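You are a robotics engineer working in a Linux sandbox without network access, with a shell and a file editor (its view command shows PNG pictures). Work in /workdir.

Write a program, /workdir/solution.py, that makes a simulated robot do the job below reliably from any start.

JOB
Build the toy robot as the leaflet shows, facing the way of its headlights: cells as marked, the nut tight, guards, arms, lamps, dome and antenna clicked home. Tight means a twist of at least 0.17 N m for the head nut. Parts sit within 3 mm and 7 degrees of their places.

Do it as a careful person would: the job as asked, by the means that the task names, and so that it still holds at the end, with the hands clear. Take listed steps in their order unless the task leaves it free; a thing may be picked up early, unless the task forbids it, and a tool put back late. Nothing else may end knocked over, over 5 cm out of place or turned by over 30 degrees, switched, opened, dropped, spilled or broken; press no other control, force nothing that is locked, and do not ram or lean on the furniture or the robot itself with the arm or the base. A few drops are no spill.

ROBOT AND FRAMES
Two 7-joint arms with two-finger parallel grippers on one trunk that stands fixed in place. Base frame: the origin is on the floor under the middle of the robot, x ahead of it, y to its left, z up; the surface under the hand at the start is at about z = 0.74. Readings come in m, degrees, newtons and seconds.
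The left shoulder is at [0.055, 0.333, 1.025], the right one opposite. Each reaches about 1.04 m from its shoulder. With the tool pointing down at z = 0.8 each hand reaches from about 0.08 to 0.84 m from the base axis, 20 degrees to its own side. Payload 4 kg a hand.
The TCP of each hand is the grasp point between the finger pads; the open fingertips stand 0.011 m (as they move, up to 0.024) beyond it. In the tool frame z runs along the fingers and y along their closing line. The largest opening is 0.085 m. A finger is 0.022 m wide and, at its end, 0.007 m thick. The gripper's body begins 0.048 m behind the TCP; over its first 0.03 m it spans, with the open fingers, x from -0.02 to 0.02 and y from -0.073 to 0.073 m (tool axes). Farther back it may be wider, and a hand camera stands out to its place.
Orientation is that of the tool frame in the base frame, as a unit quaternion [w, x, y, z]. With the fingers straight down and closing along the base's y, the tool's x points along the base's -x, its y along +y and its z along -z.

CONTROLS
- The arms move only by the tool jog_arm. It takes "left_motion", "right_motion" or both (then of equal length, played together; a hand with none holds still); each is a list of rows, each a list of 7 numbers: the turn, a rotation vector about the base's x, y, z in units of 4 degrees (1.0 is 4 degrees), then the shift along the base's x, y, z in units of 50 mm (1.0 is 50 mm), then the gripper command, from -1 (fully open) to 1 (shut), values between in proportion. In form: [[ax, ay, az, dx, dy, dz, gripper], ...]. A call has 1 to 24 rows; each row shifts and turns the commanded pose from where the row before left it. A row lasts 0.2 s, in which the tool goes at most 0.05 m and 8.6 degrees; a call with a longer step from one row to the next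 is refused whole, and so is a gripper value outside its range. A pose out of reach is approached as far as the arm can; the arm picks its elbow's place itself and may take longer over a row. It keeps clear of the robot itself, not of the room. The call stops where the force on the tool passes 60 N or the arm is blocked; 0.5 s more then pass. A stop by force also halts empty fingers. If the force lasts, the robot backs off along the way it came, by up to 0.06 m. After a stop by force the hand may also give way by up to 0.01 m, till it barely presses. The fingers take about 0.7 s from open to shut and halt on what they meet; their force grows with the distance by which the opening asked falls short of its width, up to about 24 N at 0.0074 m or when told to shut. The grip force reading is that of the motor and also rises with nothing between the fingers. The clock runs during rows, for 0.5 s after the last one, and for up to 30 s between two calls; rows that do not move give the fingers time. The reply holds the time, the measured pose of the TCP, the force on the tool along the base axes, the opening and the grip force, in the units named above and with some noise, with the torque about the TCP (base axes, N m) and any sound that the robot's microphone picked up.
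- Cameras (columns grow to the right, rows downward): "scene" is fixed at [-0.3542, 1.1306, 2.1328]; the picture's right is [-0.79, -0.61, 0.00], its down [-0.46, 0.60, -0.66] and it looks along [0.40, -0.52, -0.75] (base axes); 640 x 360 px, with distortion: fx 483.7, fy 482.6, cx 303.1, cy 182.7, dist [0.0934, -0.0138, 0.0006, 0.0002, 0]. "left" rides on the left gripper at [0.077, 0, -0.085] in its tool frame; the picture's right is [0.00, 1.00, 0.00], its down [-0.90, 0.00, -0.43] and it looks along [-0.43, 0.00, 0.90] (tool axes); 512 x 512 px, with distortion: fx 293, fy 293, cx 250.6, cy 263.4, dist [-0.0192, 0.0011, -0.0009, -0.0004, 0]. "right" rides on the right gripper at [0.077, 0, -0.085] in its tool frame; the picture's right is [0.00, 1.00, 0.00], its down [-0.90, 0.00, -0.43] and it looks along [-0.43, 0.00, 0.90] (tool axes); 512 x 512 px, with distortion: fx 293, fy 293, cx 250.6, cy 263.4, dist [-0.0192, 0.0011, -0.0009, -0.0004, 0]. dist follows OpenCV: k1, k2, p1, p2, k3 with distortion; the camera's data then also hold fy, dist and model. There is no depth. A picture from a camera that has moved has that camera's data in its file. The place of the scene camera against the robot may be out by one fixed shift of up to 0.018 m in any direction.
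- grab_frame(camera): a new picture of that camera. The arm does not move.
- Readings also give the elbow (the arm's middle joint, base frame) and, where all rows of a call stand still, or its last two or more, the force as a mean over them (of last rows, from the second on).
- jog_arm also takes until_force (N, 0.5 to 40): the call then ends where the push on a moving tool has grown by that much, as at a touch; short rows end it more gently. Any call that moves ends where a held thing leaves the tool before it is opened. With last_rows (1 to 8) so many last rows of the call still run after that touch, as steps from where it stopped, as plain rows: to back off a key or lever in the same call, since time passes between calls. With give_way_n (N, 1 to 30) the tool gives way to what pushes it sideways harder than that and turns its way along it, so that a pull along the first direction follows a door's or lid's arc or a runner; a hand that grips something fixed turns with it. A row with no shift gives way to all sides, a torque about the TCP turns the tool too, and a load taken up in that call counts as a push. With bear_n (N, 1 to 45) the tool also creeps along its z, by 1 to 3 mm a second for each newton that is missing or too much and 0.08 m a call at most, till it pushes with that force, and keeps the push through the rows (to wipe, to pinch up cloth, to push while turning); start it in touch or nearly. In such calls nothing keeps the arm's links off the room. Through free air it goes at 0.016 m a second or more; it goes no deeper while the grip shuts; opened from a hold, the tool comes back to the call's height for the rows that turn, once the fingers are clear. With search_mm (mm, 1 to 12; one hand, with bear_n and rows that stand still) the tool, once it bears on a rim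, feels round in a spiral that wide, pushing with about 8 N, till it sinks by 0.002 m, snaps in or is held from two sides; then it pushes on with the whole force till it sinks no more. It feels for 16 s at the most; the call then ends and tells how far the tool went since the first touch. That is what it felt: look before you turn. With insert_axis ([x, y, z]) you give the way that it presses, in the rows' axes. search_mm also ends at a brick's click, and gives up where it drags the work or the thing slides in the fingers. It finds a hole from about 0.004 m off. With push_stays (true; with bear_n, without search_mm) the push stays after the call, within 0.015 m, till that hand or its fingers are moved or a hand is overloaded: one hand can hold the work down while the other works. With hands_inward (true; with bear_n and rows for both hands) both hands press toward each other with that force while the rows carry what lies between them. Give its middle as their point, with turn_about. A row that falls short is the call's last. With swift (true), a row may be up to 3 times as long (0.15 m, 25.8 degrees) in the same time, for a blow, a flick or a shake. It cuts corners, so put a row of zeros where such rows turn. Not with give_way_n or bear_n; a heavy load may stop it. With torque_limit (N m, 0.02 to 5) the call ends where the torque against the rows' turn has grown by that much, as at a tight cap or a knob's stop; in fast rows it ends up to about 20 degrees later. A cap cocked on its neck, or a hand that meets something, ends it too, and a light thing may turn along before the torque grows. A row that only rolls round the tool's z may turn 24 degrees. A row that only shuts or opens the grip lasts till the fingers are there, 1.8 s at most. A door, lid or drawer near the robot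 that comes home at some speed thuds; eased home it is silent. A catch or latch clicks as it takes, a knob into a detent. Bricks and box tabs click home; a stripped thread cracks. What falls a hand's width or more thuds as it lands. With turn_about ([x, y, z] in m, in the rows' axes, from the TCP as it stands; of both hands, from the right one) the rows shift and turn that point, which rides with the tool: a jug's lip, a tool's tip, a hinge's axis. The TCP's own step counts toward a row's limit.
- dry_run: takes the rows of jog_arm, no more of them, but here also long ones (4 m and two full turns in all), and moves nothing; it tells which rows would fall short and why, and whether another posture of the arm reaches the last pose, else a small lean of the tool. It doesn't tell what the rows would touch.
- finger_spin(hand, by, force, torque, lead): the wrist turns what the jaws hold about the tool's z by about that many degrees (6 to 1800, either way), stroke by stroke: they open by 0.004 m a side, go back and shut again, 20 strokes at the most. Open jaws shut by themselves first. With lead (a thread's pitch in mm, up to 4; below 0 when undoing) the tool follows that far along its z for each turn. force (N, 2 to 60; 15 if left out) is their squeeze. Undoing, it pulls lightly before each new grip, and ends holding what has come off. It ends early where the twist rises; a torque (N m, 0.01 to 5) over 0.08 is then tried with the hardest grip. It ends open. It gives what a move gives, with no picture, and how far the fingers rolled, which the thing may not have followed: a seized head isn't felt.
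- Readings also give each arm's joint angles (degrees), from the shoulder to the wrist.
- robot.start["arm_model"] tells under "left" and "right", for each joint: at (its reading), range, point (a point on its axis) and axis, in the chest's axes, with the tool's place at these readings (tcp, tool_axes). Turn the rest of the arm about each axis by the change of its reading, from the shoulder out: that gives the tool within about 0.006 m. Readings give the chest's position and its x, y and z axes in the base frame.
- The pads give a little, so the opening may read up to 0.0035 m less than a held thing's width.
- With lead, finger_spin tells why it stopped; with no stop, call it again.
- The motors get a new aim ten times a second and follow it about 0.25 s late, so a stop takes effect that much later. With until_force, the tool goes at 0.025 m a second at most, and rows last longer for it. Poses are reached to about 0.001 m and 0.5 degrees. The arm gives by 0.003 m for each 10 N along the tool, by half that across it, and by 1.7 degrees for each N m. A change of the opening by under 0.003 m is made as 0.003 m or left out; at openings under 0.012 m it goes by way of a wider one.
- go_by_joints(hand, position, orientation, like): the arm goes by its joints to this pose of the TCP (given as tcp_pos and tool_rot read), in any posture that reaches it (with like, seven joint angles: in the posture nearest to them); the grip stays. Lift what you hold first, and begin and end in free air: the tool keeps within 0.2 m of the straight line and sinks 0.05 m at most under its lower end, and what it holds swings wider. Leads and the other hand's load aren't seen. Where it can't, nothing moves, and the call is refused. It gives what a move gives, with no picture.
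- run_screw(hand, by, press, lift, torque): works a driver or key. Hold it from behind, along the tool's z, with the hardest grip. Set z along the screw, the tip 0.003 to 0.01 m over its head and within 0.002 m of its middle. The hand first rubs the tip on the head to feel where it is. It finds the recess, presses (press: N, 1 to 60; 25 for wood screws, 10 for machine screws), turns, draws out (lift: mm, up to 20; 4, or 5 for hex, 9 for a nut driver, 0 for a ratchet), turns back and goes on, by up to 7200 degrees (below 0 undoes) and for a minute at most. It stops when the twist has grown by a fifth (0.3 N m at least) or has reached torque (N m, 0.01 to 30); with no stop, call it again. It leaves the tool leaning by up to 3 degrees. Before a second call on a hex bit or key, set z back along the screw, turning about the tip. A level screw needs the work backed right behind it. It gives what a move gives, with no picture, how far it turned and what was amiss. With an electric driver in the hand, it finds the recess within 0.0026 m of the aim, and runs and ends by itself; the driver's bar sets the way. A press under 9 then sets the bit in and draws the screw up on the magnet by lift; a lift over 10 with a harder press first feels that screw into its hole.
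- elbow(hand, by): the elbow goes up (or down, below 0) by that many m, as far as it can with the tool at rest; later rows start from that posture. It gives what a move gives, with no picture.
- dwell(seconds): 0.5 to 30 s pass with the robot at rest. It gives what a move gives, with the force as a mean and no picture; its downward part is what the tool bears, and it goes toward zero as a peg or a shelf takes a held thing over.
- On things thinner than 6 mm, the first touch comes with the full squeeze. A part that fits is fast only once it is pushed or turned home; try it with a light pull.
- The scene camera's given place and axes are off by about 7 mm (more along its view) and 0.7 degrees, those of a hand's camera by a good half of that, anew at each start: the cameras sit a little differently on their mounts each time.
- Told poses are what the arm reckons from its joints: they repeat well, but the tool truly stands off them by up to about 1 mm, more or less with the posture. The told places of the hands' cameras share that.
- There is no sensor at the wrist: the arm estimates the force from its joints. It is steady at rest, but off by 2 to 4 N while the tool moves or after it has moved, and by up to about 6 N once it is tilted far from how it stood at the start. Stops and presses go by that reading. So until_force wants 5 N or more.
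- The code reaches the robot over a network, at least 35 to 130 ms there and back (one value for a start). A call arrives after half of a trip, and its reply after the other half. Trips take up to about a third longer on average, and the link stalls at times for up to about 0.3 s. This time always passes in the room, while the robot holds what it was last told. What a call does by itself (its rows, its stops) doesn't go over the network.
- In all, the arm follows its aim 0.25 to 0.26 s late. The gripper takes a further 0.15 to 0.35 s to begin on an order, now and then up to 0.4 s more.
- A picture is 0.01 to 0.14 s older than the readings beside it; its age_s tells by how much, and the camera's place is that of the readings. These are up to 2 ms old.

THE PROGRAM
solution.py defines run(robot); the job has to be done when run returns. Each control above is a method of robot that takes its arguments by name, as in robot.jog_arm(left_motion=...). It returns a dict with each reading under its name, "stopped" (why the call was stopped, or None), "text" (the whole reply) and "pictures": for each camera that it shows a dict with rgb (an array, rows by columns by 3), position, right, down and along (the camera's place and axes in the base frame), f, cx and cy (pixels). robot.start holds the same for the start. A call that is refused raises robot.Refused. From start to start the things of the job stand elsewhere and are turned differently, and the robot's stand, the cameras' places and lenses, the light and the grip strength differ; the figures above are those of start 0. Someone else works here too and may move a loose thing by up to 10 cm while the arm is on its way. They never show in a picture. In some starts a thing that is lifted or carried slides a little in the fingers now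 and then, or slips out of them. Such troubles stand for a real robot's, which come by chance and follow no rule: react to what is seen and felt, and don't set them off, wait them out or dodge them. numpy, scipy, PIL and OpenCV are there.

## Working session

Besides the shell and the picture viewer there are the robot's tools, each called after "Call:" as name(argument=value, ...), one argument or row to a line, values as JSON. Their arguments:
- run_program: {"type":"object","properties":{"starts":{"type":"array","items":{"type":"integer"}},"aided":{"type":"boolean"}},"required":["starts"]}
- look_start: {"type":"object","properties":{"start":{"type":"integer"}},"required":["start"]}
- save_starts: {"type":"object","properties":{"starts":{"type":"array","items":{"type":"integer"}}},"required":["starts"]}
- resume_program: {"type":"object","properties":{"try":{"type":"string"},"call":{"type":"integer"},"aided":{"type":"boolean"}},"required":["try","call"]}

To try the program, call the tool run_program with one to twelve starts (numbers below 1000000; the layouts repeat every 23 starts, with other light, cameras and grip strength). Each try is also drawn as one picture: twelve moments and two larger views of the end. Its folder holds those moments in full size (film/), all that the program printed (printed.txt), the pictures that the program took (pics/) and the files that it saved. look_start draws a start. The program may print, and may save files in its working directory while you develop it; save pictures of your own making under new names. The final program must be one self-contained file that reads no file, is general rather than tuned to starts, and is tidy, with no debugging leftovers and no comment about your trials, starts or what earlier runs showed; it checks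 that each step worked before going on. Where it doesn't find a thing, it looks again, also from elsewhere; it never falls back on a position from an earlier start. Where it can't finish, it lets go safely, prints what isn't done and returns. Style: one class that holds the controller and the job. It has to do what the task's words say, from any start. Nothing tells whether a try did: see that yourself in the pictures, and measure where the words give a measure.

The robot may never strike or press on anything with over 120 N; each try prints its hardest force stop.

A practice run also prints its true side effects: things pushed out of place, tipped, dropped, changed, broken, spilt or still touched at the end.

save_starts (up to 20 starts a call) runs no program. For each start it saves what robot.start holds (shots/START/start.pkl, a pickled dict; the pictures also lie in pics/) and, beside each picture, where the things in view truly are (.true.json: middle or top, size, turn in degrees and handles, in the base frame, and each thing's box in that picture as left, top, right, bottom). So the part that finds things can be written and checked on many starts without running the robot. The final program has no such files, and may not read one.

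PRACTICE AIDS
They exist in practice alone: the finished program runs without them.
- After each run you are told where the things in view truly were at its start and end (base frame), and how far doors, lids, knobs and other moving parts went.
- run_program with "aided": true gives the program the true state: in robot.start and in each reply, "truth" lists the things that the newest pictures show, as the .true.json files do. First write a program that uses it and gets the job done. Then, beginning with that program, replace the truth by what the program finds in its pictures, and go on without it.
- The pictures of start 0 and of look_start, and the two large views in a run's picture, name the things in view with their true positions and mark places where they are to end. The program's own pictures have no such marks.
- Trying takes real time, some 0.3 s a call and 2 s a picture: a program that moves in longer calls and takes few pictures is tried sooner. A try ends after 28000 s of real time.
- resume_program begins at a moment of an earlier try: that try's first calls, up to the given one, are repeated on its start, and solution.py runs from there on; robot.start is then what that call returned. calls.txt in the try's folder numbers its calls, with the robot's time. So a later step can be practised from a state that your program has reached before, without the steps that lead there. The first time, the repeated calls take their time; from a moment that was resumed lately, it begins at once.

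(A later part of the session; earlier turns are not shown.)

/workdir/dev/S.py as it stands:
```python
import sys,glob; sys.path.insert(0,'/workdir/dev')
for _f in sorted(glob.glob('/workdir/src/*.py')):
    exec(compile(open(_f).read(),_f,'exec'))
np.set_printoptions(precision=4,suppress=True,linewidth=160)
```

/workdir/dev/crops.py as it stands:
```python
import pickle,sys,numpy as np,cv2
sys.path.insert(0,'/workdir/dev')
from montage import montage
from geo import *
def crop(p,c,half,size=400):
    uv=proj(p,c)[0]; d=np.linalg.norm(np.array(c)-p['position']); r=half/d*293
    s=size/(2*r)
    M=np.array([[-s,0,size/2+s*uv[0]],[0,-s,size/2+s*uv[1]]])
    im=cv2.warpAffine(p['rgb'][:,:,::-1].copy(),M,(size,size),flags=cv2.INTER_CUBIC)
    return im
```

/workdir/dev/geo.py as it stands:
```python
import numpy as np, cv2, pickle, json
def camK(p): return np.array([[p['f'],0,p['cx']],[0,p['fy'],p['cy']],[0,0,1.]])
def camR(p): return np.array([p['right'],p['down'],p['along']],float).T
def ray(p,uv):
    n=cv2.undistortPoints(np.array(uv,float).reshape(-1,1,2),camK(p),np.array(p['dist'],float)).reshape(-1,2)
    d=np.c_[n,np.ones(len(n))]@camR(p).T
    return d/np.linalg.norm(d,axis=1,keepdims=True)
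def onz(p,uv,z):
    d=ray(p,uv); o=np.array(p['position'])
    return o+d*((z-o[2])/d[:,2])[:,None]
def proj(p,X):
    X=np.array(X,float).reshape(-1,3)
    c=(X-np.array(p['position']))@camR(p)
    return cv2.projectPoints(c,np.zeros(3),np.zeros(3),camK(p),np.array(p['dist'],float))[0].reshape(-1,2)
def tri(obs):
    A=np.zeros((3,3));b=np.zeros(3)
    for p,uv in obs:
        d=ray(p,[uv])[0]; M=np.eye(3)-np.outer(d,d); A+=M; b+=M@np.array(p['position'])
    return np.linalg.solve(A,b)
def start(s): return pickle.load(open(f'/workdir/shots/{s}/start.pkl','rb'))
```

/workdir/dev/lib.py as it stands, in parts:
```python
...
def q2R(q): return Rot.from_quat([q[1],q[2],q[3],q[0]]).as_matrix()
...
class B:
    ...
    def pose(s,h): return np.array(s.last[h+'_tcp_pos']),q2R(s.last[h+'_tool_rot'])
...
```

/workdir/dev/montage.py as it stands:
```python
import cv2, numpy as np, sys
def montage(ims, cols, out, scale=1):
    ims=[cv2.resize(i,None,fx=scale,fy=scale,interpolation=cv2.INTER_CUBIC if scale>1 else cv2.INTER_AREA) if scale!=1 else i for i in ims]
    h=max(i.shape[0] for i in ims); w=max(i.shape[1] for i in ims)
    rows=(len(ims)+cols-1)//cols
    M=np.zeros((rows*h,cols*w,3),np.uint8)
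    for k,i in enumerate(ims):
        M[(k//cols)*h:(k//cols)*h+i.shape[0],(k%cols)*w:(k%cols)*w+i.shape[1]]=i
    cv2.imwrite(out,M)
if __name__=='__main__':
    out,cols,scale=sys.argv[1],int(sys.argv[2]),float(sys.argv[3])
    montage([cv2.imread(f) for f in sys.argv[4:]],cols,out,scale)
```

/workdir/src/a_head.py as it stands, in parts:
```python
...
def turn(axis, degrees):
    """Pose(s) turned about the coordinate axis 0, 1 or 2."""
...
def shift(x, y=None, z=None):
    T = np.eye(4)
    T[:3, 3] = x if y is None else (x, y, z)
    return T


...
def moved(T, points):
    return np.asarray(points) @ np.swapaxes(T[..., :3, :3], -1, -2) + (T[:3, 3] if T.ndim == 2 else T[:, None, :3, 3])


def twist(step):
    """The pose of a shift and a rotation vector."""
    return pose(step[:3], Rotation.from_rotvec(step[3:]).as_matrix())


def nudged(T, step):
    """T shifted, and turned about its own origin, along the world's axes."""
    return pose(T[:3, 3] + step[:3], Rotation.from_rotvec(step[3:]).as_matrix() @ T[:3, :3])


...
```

```bash
cd /workdir; head -42 runs/006_start1/printed.txt | cut -c1-130; python3 - <<'E'
import sys; sys.path.insert(0,'/workdir/dev')
from crops import *
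L=pickle.load(open('/workdir/runs/006_start1/log.pkl','rb'))
print([(i,p['name']) for i,p in enumerate(L)])
ims=[]
for i,p in enumerate(L):
    if p['name'].startswith('under'):
        o='left' if p['hand']=='right' else 'right'; T=p['tools'][o]
        im=crop(p,T[:3,3]+T[:3,2]*0.018,0.06 if any(k in p['name'] for k in('guard','cover','torso','arm','head')) else 0.04,330); cv2.putText(im,str(i),(5,20),0,0.6,(255,255,255),1); ims.append(im)
montage(ims,6,'/workdir/view/b.png')
montage([p['rgb'][::-1,::-1,::-1] for p in L if p['name']=='gripper'],3,'/workdir/view/a.png')
E
```

```text
0.085 0.085 0.085
0.06 0.0605 0.0605
0.04 0.0402 0.0406
0.02 0.0199 0.0203
0.0 0.0 0.0
fly left dt 13.6 wall 7.6 dq 257 [-3. -0. -3. -0.  1. -0. -0.] [0.0004 0.3139] None
fly right dt 3.5 wall 2.0 dq 57 [-1.  0. -2. -0.  1.  0. -1.] [0.0004 0.2562] None
guard 0.0226 26.9
fly left dt 2.3 wall 2.4 dq 31 [-2.  0. -2. -0.  1. -0. -1.] [0.0006 0.3439] None
refused it found no way there; nothing moved
STOP stopped in row 14 (right hand): the arm was blocked (forearm on something outside); the commanded pose is now the measured on
fly right dt 8.6 wall 9.2 dq 104 [-2.  0. -3.  0.  2. -0. -1.] [0.0009 0.1146] None
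fly right dt 1.1 wall 0.8 dq 6 [-1.  0. -1. -0.  1.  0. -1.] [0.0004 0.1622] None
pack 0.0289 27.2
fly left dt 1.9 wall 1.9 dq 19 [-2.  0. -3. -0.  1. -0. -1.] [0.0004 0.3505] None
refused it found no way there; nothing moved
STOP stopped in row 14 (right hand): the arm was blocked; the commanded pose is now the measured one
fly right dt 6.6 wall 11.4 dq 97 [-1. -0. -2.  1.  2. -1. -1.] [0.0006 0.3772] None
fly right dt 1.7 wall 2.4 dq 18 [ 0. -0.  1.  0. -0. -0.  1.] [0.0006 0.2886] None
arm 0.0172 26.2
fly left dt 1.8 wall 3.2 dq 19 [-2.  0. -3.  0.  0. -0.  0.] [0.0009 0.4244] None
refused it found no way there; nothing moved
STOP stopped in row 15 (right hand): the arm was blocked (upper arm on something outside); the commanded pose is now the measured 
fly right dt 6.3 wall 8.8 dq 96 [-0.  0. -0. -0.  0.  0. -0.] [0.0006 0.3648] None
fly right dt 14.5 wall 23.8 dq 273 [-0.  0. -0. -0.  0.  0.  0.] [0.0002 0.4288] None
ant 0.0039 22.4
fly left dt 2.5 wall 7.0 dq 20 [-2.  0. -3. -0.  0. -0. -0.] [0.0006 0.244 ] None
refused it found no way there; nothing moved
fly right dt 4.9 wall 6.3 dq 83 [ 1.  0.  1.  0. -0. -0.  0.] [0.0006 0.2292] None
fly right dt 15.5 wall 9.0 dq 296 [ 2.  0.  2. -0. -0.  0.  0.] [0.0005 0.4288] None
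dome 0.0417 27.2
fly left dt 2.4 wall 2.7 dq 19 [-3.  0. -3. -0.  1. -0. -0.] [0.0009 0.1269] None
refused it found no way there; nothing moved
STOP stopped in row 12 (right hand): the arm was blocked; the commanded pose is now the measured one
fly right dt 4.5 wall 6.8 dq 60 [-0. -0. -0.  0.  0. -0.  0.] [0.0004 0.3801] None
fly right dt 14.1 wall 8.7 dq 268 [-1.  0. -2. -0.  1.  0. -1.] [0.0003 0.3032] None
green 0.0148 26.8
fly left dt 2.5 wall 2.4 dq 19 [-3.  0. -3. -0.  1. -0. -0.] [0.0006 0.1269] None
refused it found no way there; nothing moved
fly right dt 4.5 wall 6.8 dq 70 [ 0. -0.  0. -0.  0. -0.  0.] [0.0004 0.1985] None
fly right dt 13.6 wall 11.0 dq 254 [-2.  0. -4. -0.  2.  0. -2.] [0.0002 0.2562] None
nut 0.0246 27.3
[(0, 'fingers'), (1, 'fingers'), (2, 'fingers'), (3, 'fingers'), (4, 'fingers'), (5, 'fingers'), (6, 'fingers'), (7, 'fingers'), (8, 'fingers'), (9, 'fingers'), (10, 'gripper'), (11, 'gripper'), (12, 'gripper'), (13, 'gripper'), (14, 'gripper'), (15, 'gripper'), (16, 'held guard'), (17, 'under guard'), (18, 'under guard'), (19, 'held pack'), (20, 'under pack'), (21, 'under pack'), (22, 'held arm'), (23, 'under arm'), (24, 'under arm'), (25, 'held ant'), (26, 'under ant'), (27, 'under ant'), (28, 'held dome'), (29, 'under dome'), (30, 'under dome'), (31, 'held green'), (32, 'under green'), (33, 'under green'), (34, 'held nut'), (35, 'under nut'), (36, 'under nut'), (37, 'held cover'), (38, 'under cover'), (39, 'under cover'), (40, 'held head'), (41, 'under head'), (42, 'under head'), (43, 'held torso'), (44, 'under torso'), (45, 'under torso'), (46, 'held panel'), (47, 'under panel'), (48, 'under panel')]
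```

View /workdir/view/b.png

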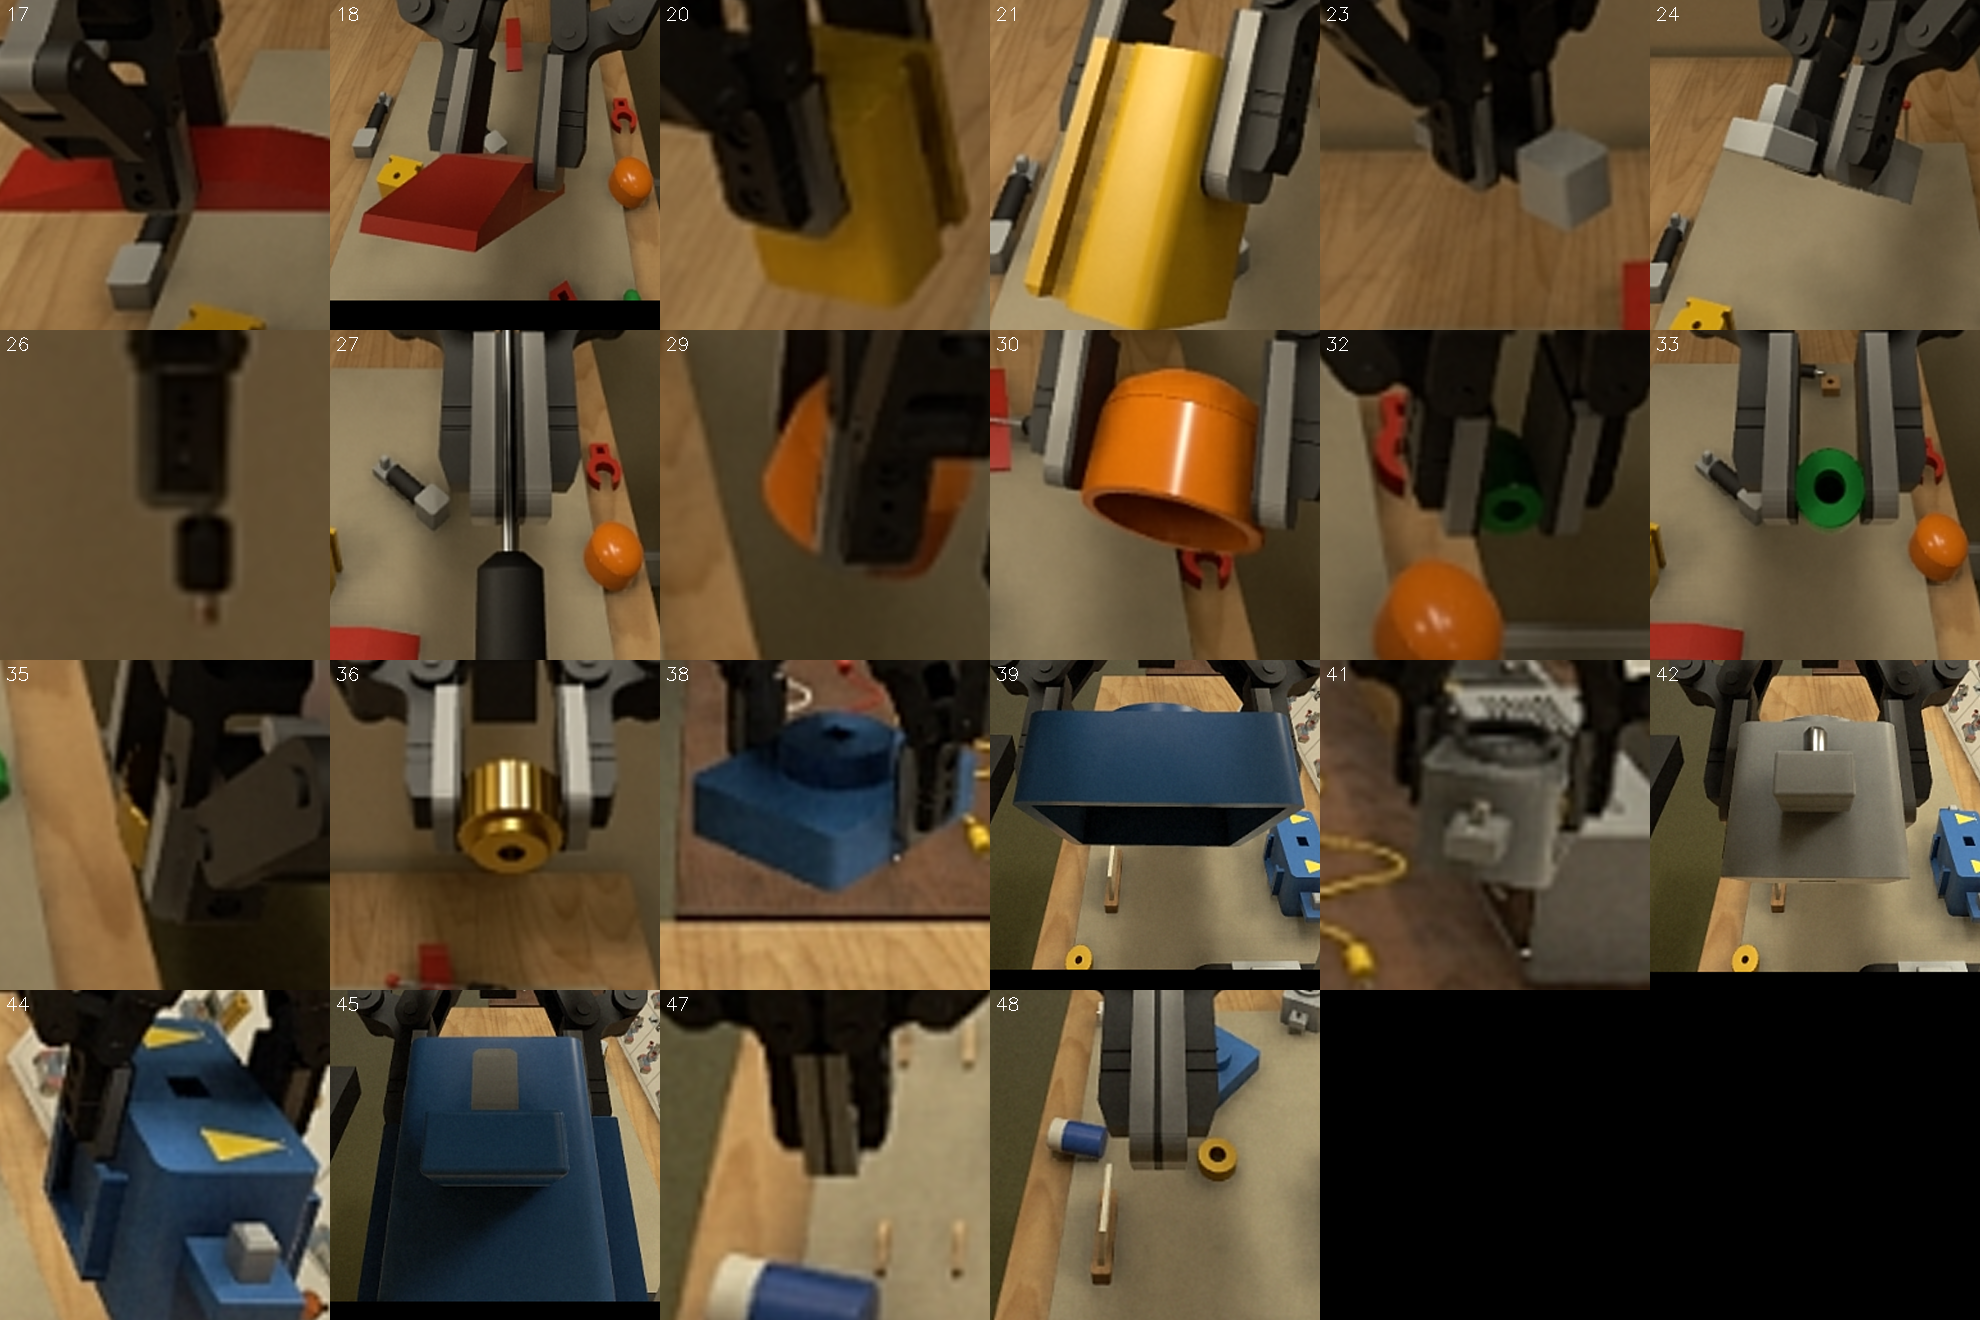

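View /workdir/view/a.png

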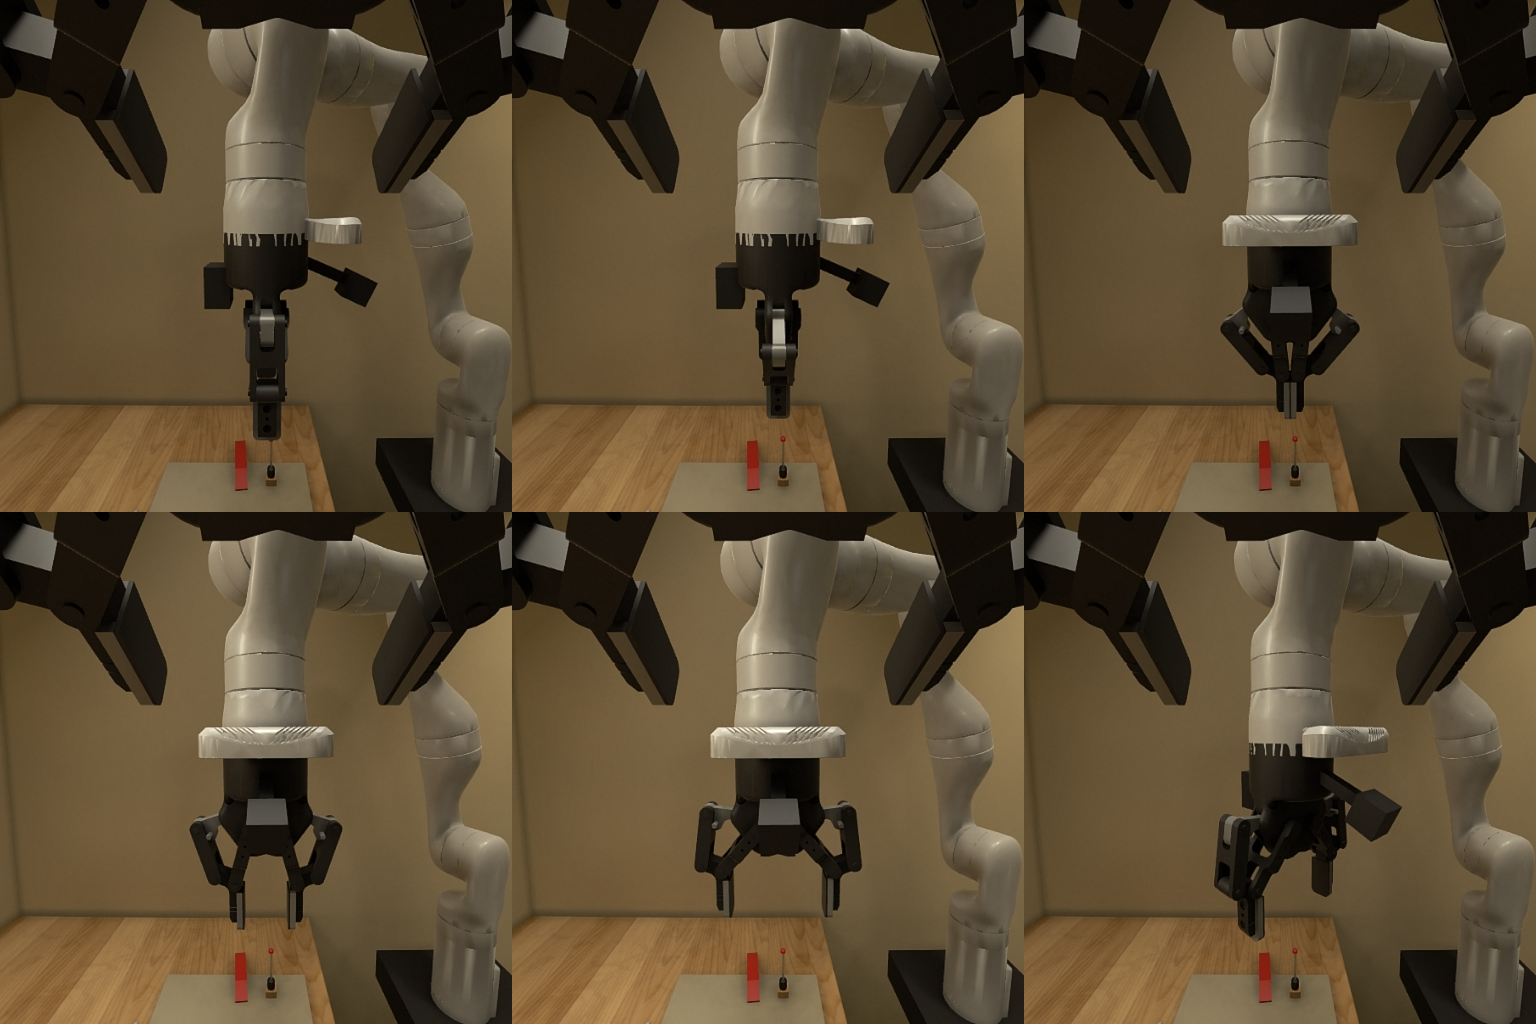

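```bash
cd /workdir; python3 - <<'E'
import sys; sys.path.insert(0,'/workdir/dev')
from crops import *
np.set_printoptions(precision=1,suppress=True)
L=pickle.load(open('/workdir/runs/006_start1/log.pkl','rb'))
def ortho(p,plane,off,xr,zr,s=3.2):
    T=p['tools']['right']
    a,b=np.meshgrid(np.arange(xr[0],xr[1],1/s),np.arange(zr[0],zr[1],1/s))
    P=np.stack([a,np.full_like(a,off),b],-1) if plane=='xz' else np.stack([np.full_like(a,off),a,b],-1)
    uv=proj(p,(P.reshape(-1,3)/1000)@T[:3,:3].T+T[:3,3]).reshape(a.shape+(2,)).astype(np.float32)
    im=cv2.remap(p['rgb'][:,:,::-1].copy(),uv[...,0],uv[...,1],cv2.INTER_CUBIC)
    im=(255*(im/255.)**0.55).astype(np.uint8)
    for x in range(int(np.ceil(xr[0]/20)*20),xr[1],20):
        cv2.line(im,(int((x-xr[0])*s),0),(int((x-xr[0])*s),im.shape[0]),(0,160,0),1); cv2.putText(im,str(x),(int((x-xr[0])*s),12),0,0.4,(0,0,255),1)
    for z in range(int(np.ceil(zr[0]/20)*20),zr[1],20):
        cv2.line(im,(0,int((z-zr[0])*s)),(im.shape[1],int((z-zr[0])*s)),(0,160,0),1); cv2.putText(im,str(z),(0,int((z-zr[0])*s)),0,0.4,(0,0,255),1)
    return im
ims=[ortho(L[11],'xz',10,(-70,115),(-190,35),2.6)]+[ortho(L[i],'yz',11,(-85,85),(-190,35),2.6) for i in (12,13,14)]
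cv2.imwrite('view/a.png',np.hstack(ims))
E
```

```text
(no output)
```

View /workdir/view/a.png

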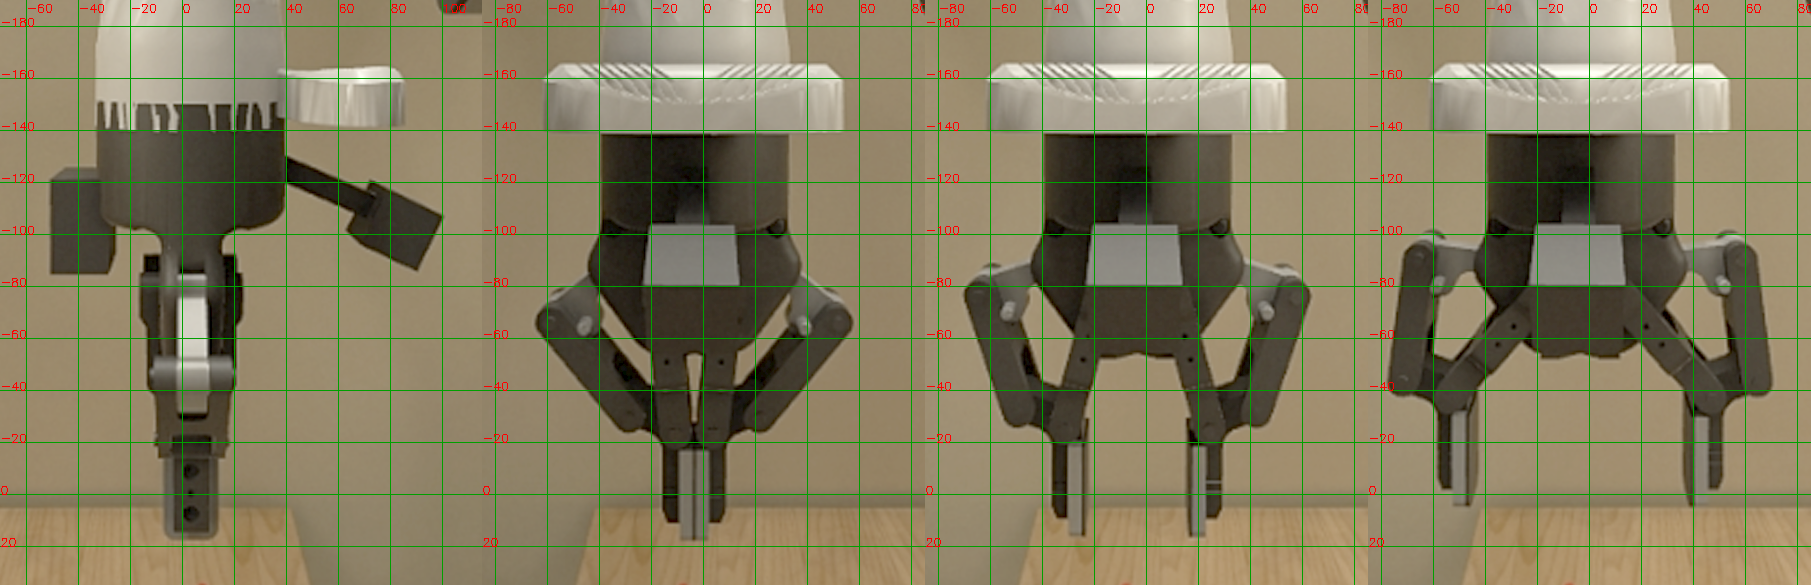

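```bash
cd /workdir; cat > dev/ba.py <<'E'
from S import *
import pickle,geo
from lib import q2R
from scipy.optimize import least_squares
def campose(p): return pose(p['position'],Rotation.from_matrix(geo.camR(p)).as_matrix())
def ba(L):
    sift=cv2.SIFT_create(contrastThreshold=0.015); F=[]
    for p in L:
        g=cv2.cvtColor(p['rgb'],cv2.COLOR_RGB2GRAY); m=np.full(g.shape,255,np.uint8); m[300:]=0; m[300:430,160:340]=255
        k,d=sift.detectAndCompute(g,m)
        n=cv2.undistortPoints(np.array([x.pt for x in k]).reshape(-1,1,2)-0.25,geo.camK(p),np.array(p['dist'])).reshape(-1,2)
        F.append((np.c_[n,np.ones(len(n))],d))
    C=np.array([campose(p) for p in L]); I=[];J=[];A=[];B=[]
    bf=cv2.BFMatcher()
    for i in range(len(L)):
        for j in range(i):
            if not 0.03<np.linalg.norm(C[i,:3,3]-C[j,:3,3])<0.4: continue
            for a,b in bf.knnMatch(F[i][1],F[j][1],k=2):
                if a.distance<0.72*b.distance: I.append(i);J.append(j);A.append(F[i][0][a.queryIdx]);B.append(F[j][0][a.trainIdx])
    I,J,A,B=map(np.array,(I,J,A,B))
    def cams(x):
        M=twist(x[:6]); return np.array([nudged(c@M,x[6+6*k:12+6*k]) if len(x)>6 else c@M for k,c in enumerate(C)])
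    def res(x,ok=slice(None)):
        D=cams(x); a=np.einsum('nij,nj->ni',D[I[ok],:3,:3],A[ok]); b=np.einsum('nij,nj->ni',D[J[ok],:3,:3],B[ok]); t=D[I[ok],:3,3]-D[J[ok],:3,3]
        return 293*np.sum(t*np.cross(a,b),1)/np.sqrt((np.cross(t,a)**2).sum(1)+(np.cross(t,b)**2).sum(1))
    x=np.zeros(6); ok=np.abs(res(x))<12
    for fs in (2,0.5): x=least_squares(lambda x:res(x,ok),x,loss='cauchy',f_scale=fs,x_scale=1e-3).x
    ok=np.abs(res(x))<2; print('mount',x*1000,ok.sum(),np.median(np.abs(res(x,ok))))
    sg=np.tile([.0005]*3+[.001]*3,len(L))
    x=np.r_[x,np.zeros(6*len(L))]
    x=least_squares(lambda x:np.r_[res(x,ok),0.4*x[6:]/sg],x,loss='soft_l1',f_scale=0.4,x_scale=1e-3,max_nfev=12).x
    print('mount',x[:6]*1000,np.median(np.abs(res(x,ok))),'view rms',x[6:].reshape(-1,6).std(0)*1000)
    return x[:6],cams(x)
if __name__=='__main__':
    L=pickle.load(open('/workdir/runs/005_start1/log.pkl','rb')); M={}
    for h in HANDS:
        S=[p for p in L if p['hand']==h]; M[h],D=ba(S)
        for p,c in zip(S,D): p['cam']=c
    L2=pickle.load(open('/workdir/runs/006_start1/log.pkl','rb'))
    for p in L2: p['cam']=campose(p)@twist(M[p['hand']])
    for p in L: p['tools']={p['hand']:pose(p['tcp'],q2R(p['quat']))}; p['widths']={p['hand']:p['width']}
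    pickle.dump((L,L2,M),open('/workdir/dev/cal1.pkl','wb'))
E
cd dev; time python3 ba.py
```

```text
mount [ 2.8047 -0.1218  1.2305  8.8118  3.6322  1.3278] 2456 0.2049571522478051
mount [ 3.0143 -0.3397  1.3313  8.4268  3.7171 -0.1438] 0.1640557486508597 view rms [0.357  0.1736 0.3392 0.5861 1.5748 0.595 ]
mount [-0.7631 -3.9578  2.4567  7.2032  7.3695  2.6608] 1789 0.30499722195681667
mount [-0.828  -4.5821  3.126   7.1292  7.5854  2.257 ] 0.25042519093039883 view rms [0.2578 0.2202 0.2752 0.69   1.0238 0.8119]
real	0m8.212s
user	0m12.040s
sys	0m0.682s
```

```bash
cd /workdir; cat > dev/ortho.py <<'E'
from S import *
import pickle,geo
from montage import montage
def fixed(p):
    q=dict(p); C=p['cam']; q.update(position=C[:3,3],right=C[:3,0],down=C[:3,1],along=C[:3,2]); return q
def ortho(p,T,axes,off,ar,br,s=4,step=10,gam=0.7):
    a,b=np.meshgrid(np.arange(ar[0],ar[1],1/s),np.arange(br[1],br[0],-1/s))
    P=np.full(a.shape+(3,),float(off)); P[...,'xyz'.index(axes[0])]=a; P[...,'xyz'.index(axes[1])]=b
    uv=geo.proj(fixed(p),moved(T,P.reshape(-1,3)/1000)).reshape(a.shape+(2,)).astype(np.float32)
    im=cv2.remap(p['rgb'][:,:,::-1].copy(),uv[...,0],uv[...,1],cv2.INTER_CUBIC)
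    im=(255*(im/255.)**gam).astype(np.uint8); g=im.copy()
    for x in range(int(np.ceil(ar[0]/step)*step),ar[1],step):
        u=int(round((x-ar[0])*s)); cv2.line(g,(u,0),(u,im.shape[0]),(0,255,0),1); cv2.putText(im,str(x),(u,12),0,0.38,(255,0,255),1)
    for z in range(int(np.ceil(br[0]/step)*step),br[1],step):
        v=int(round((br[1]-z)*s)); cv2.line(g,(0,v),(im.shape[1],v),(0,255,0),1); cv2.putText(im,str(z),(0,v),0,0.38,(255,0,255),1)
    return cv2.addWeighted(im,0.75,g,0.25,0)
def at(x,y,z,yaw): return shift(x,y,z)@turn(2,yaw)
L,L2,MT=pickle.load(open('/workdir/dev/cal1.pkl','rb'))
E
cd dev; python3 - <<'E'
from ortho import *
B=at(0.518,0.04,0.748,180)
ims=[ortho(L[0],B,'yx',36,(-75,75),(-75,75),4.4),ortho(L[8],B,'xy',36,(-75,75),(-75,75),4.4),ortho(L[6],B,'yx',36,(-75,75),(-75,75),4.4),
 ortho(L[8],B,'xz',68,(-75,75),(-5,60),4.4),ortho(L[5],B,'yz',56,(-75,75),(-5,60),4.4),ortho(L[5],B,'yz',0,(-30,30),(190,227),8)]
cv2.imwrite('../view/a.png',np.vstack([np.hstack(ims[:3]),np.hstack([cv2.copyMakeBorder(i,0,300-i.shape[0],0,660-i.shape[1],0) for i in ims[3:]])]))
E
```

```text
(no output)
```

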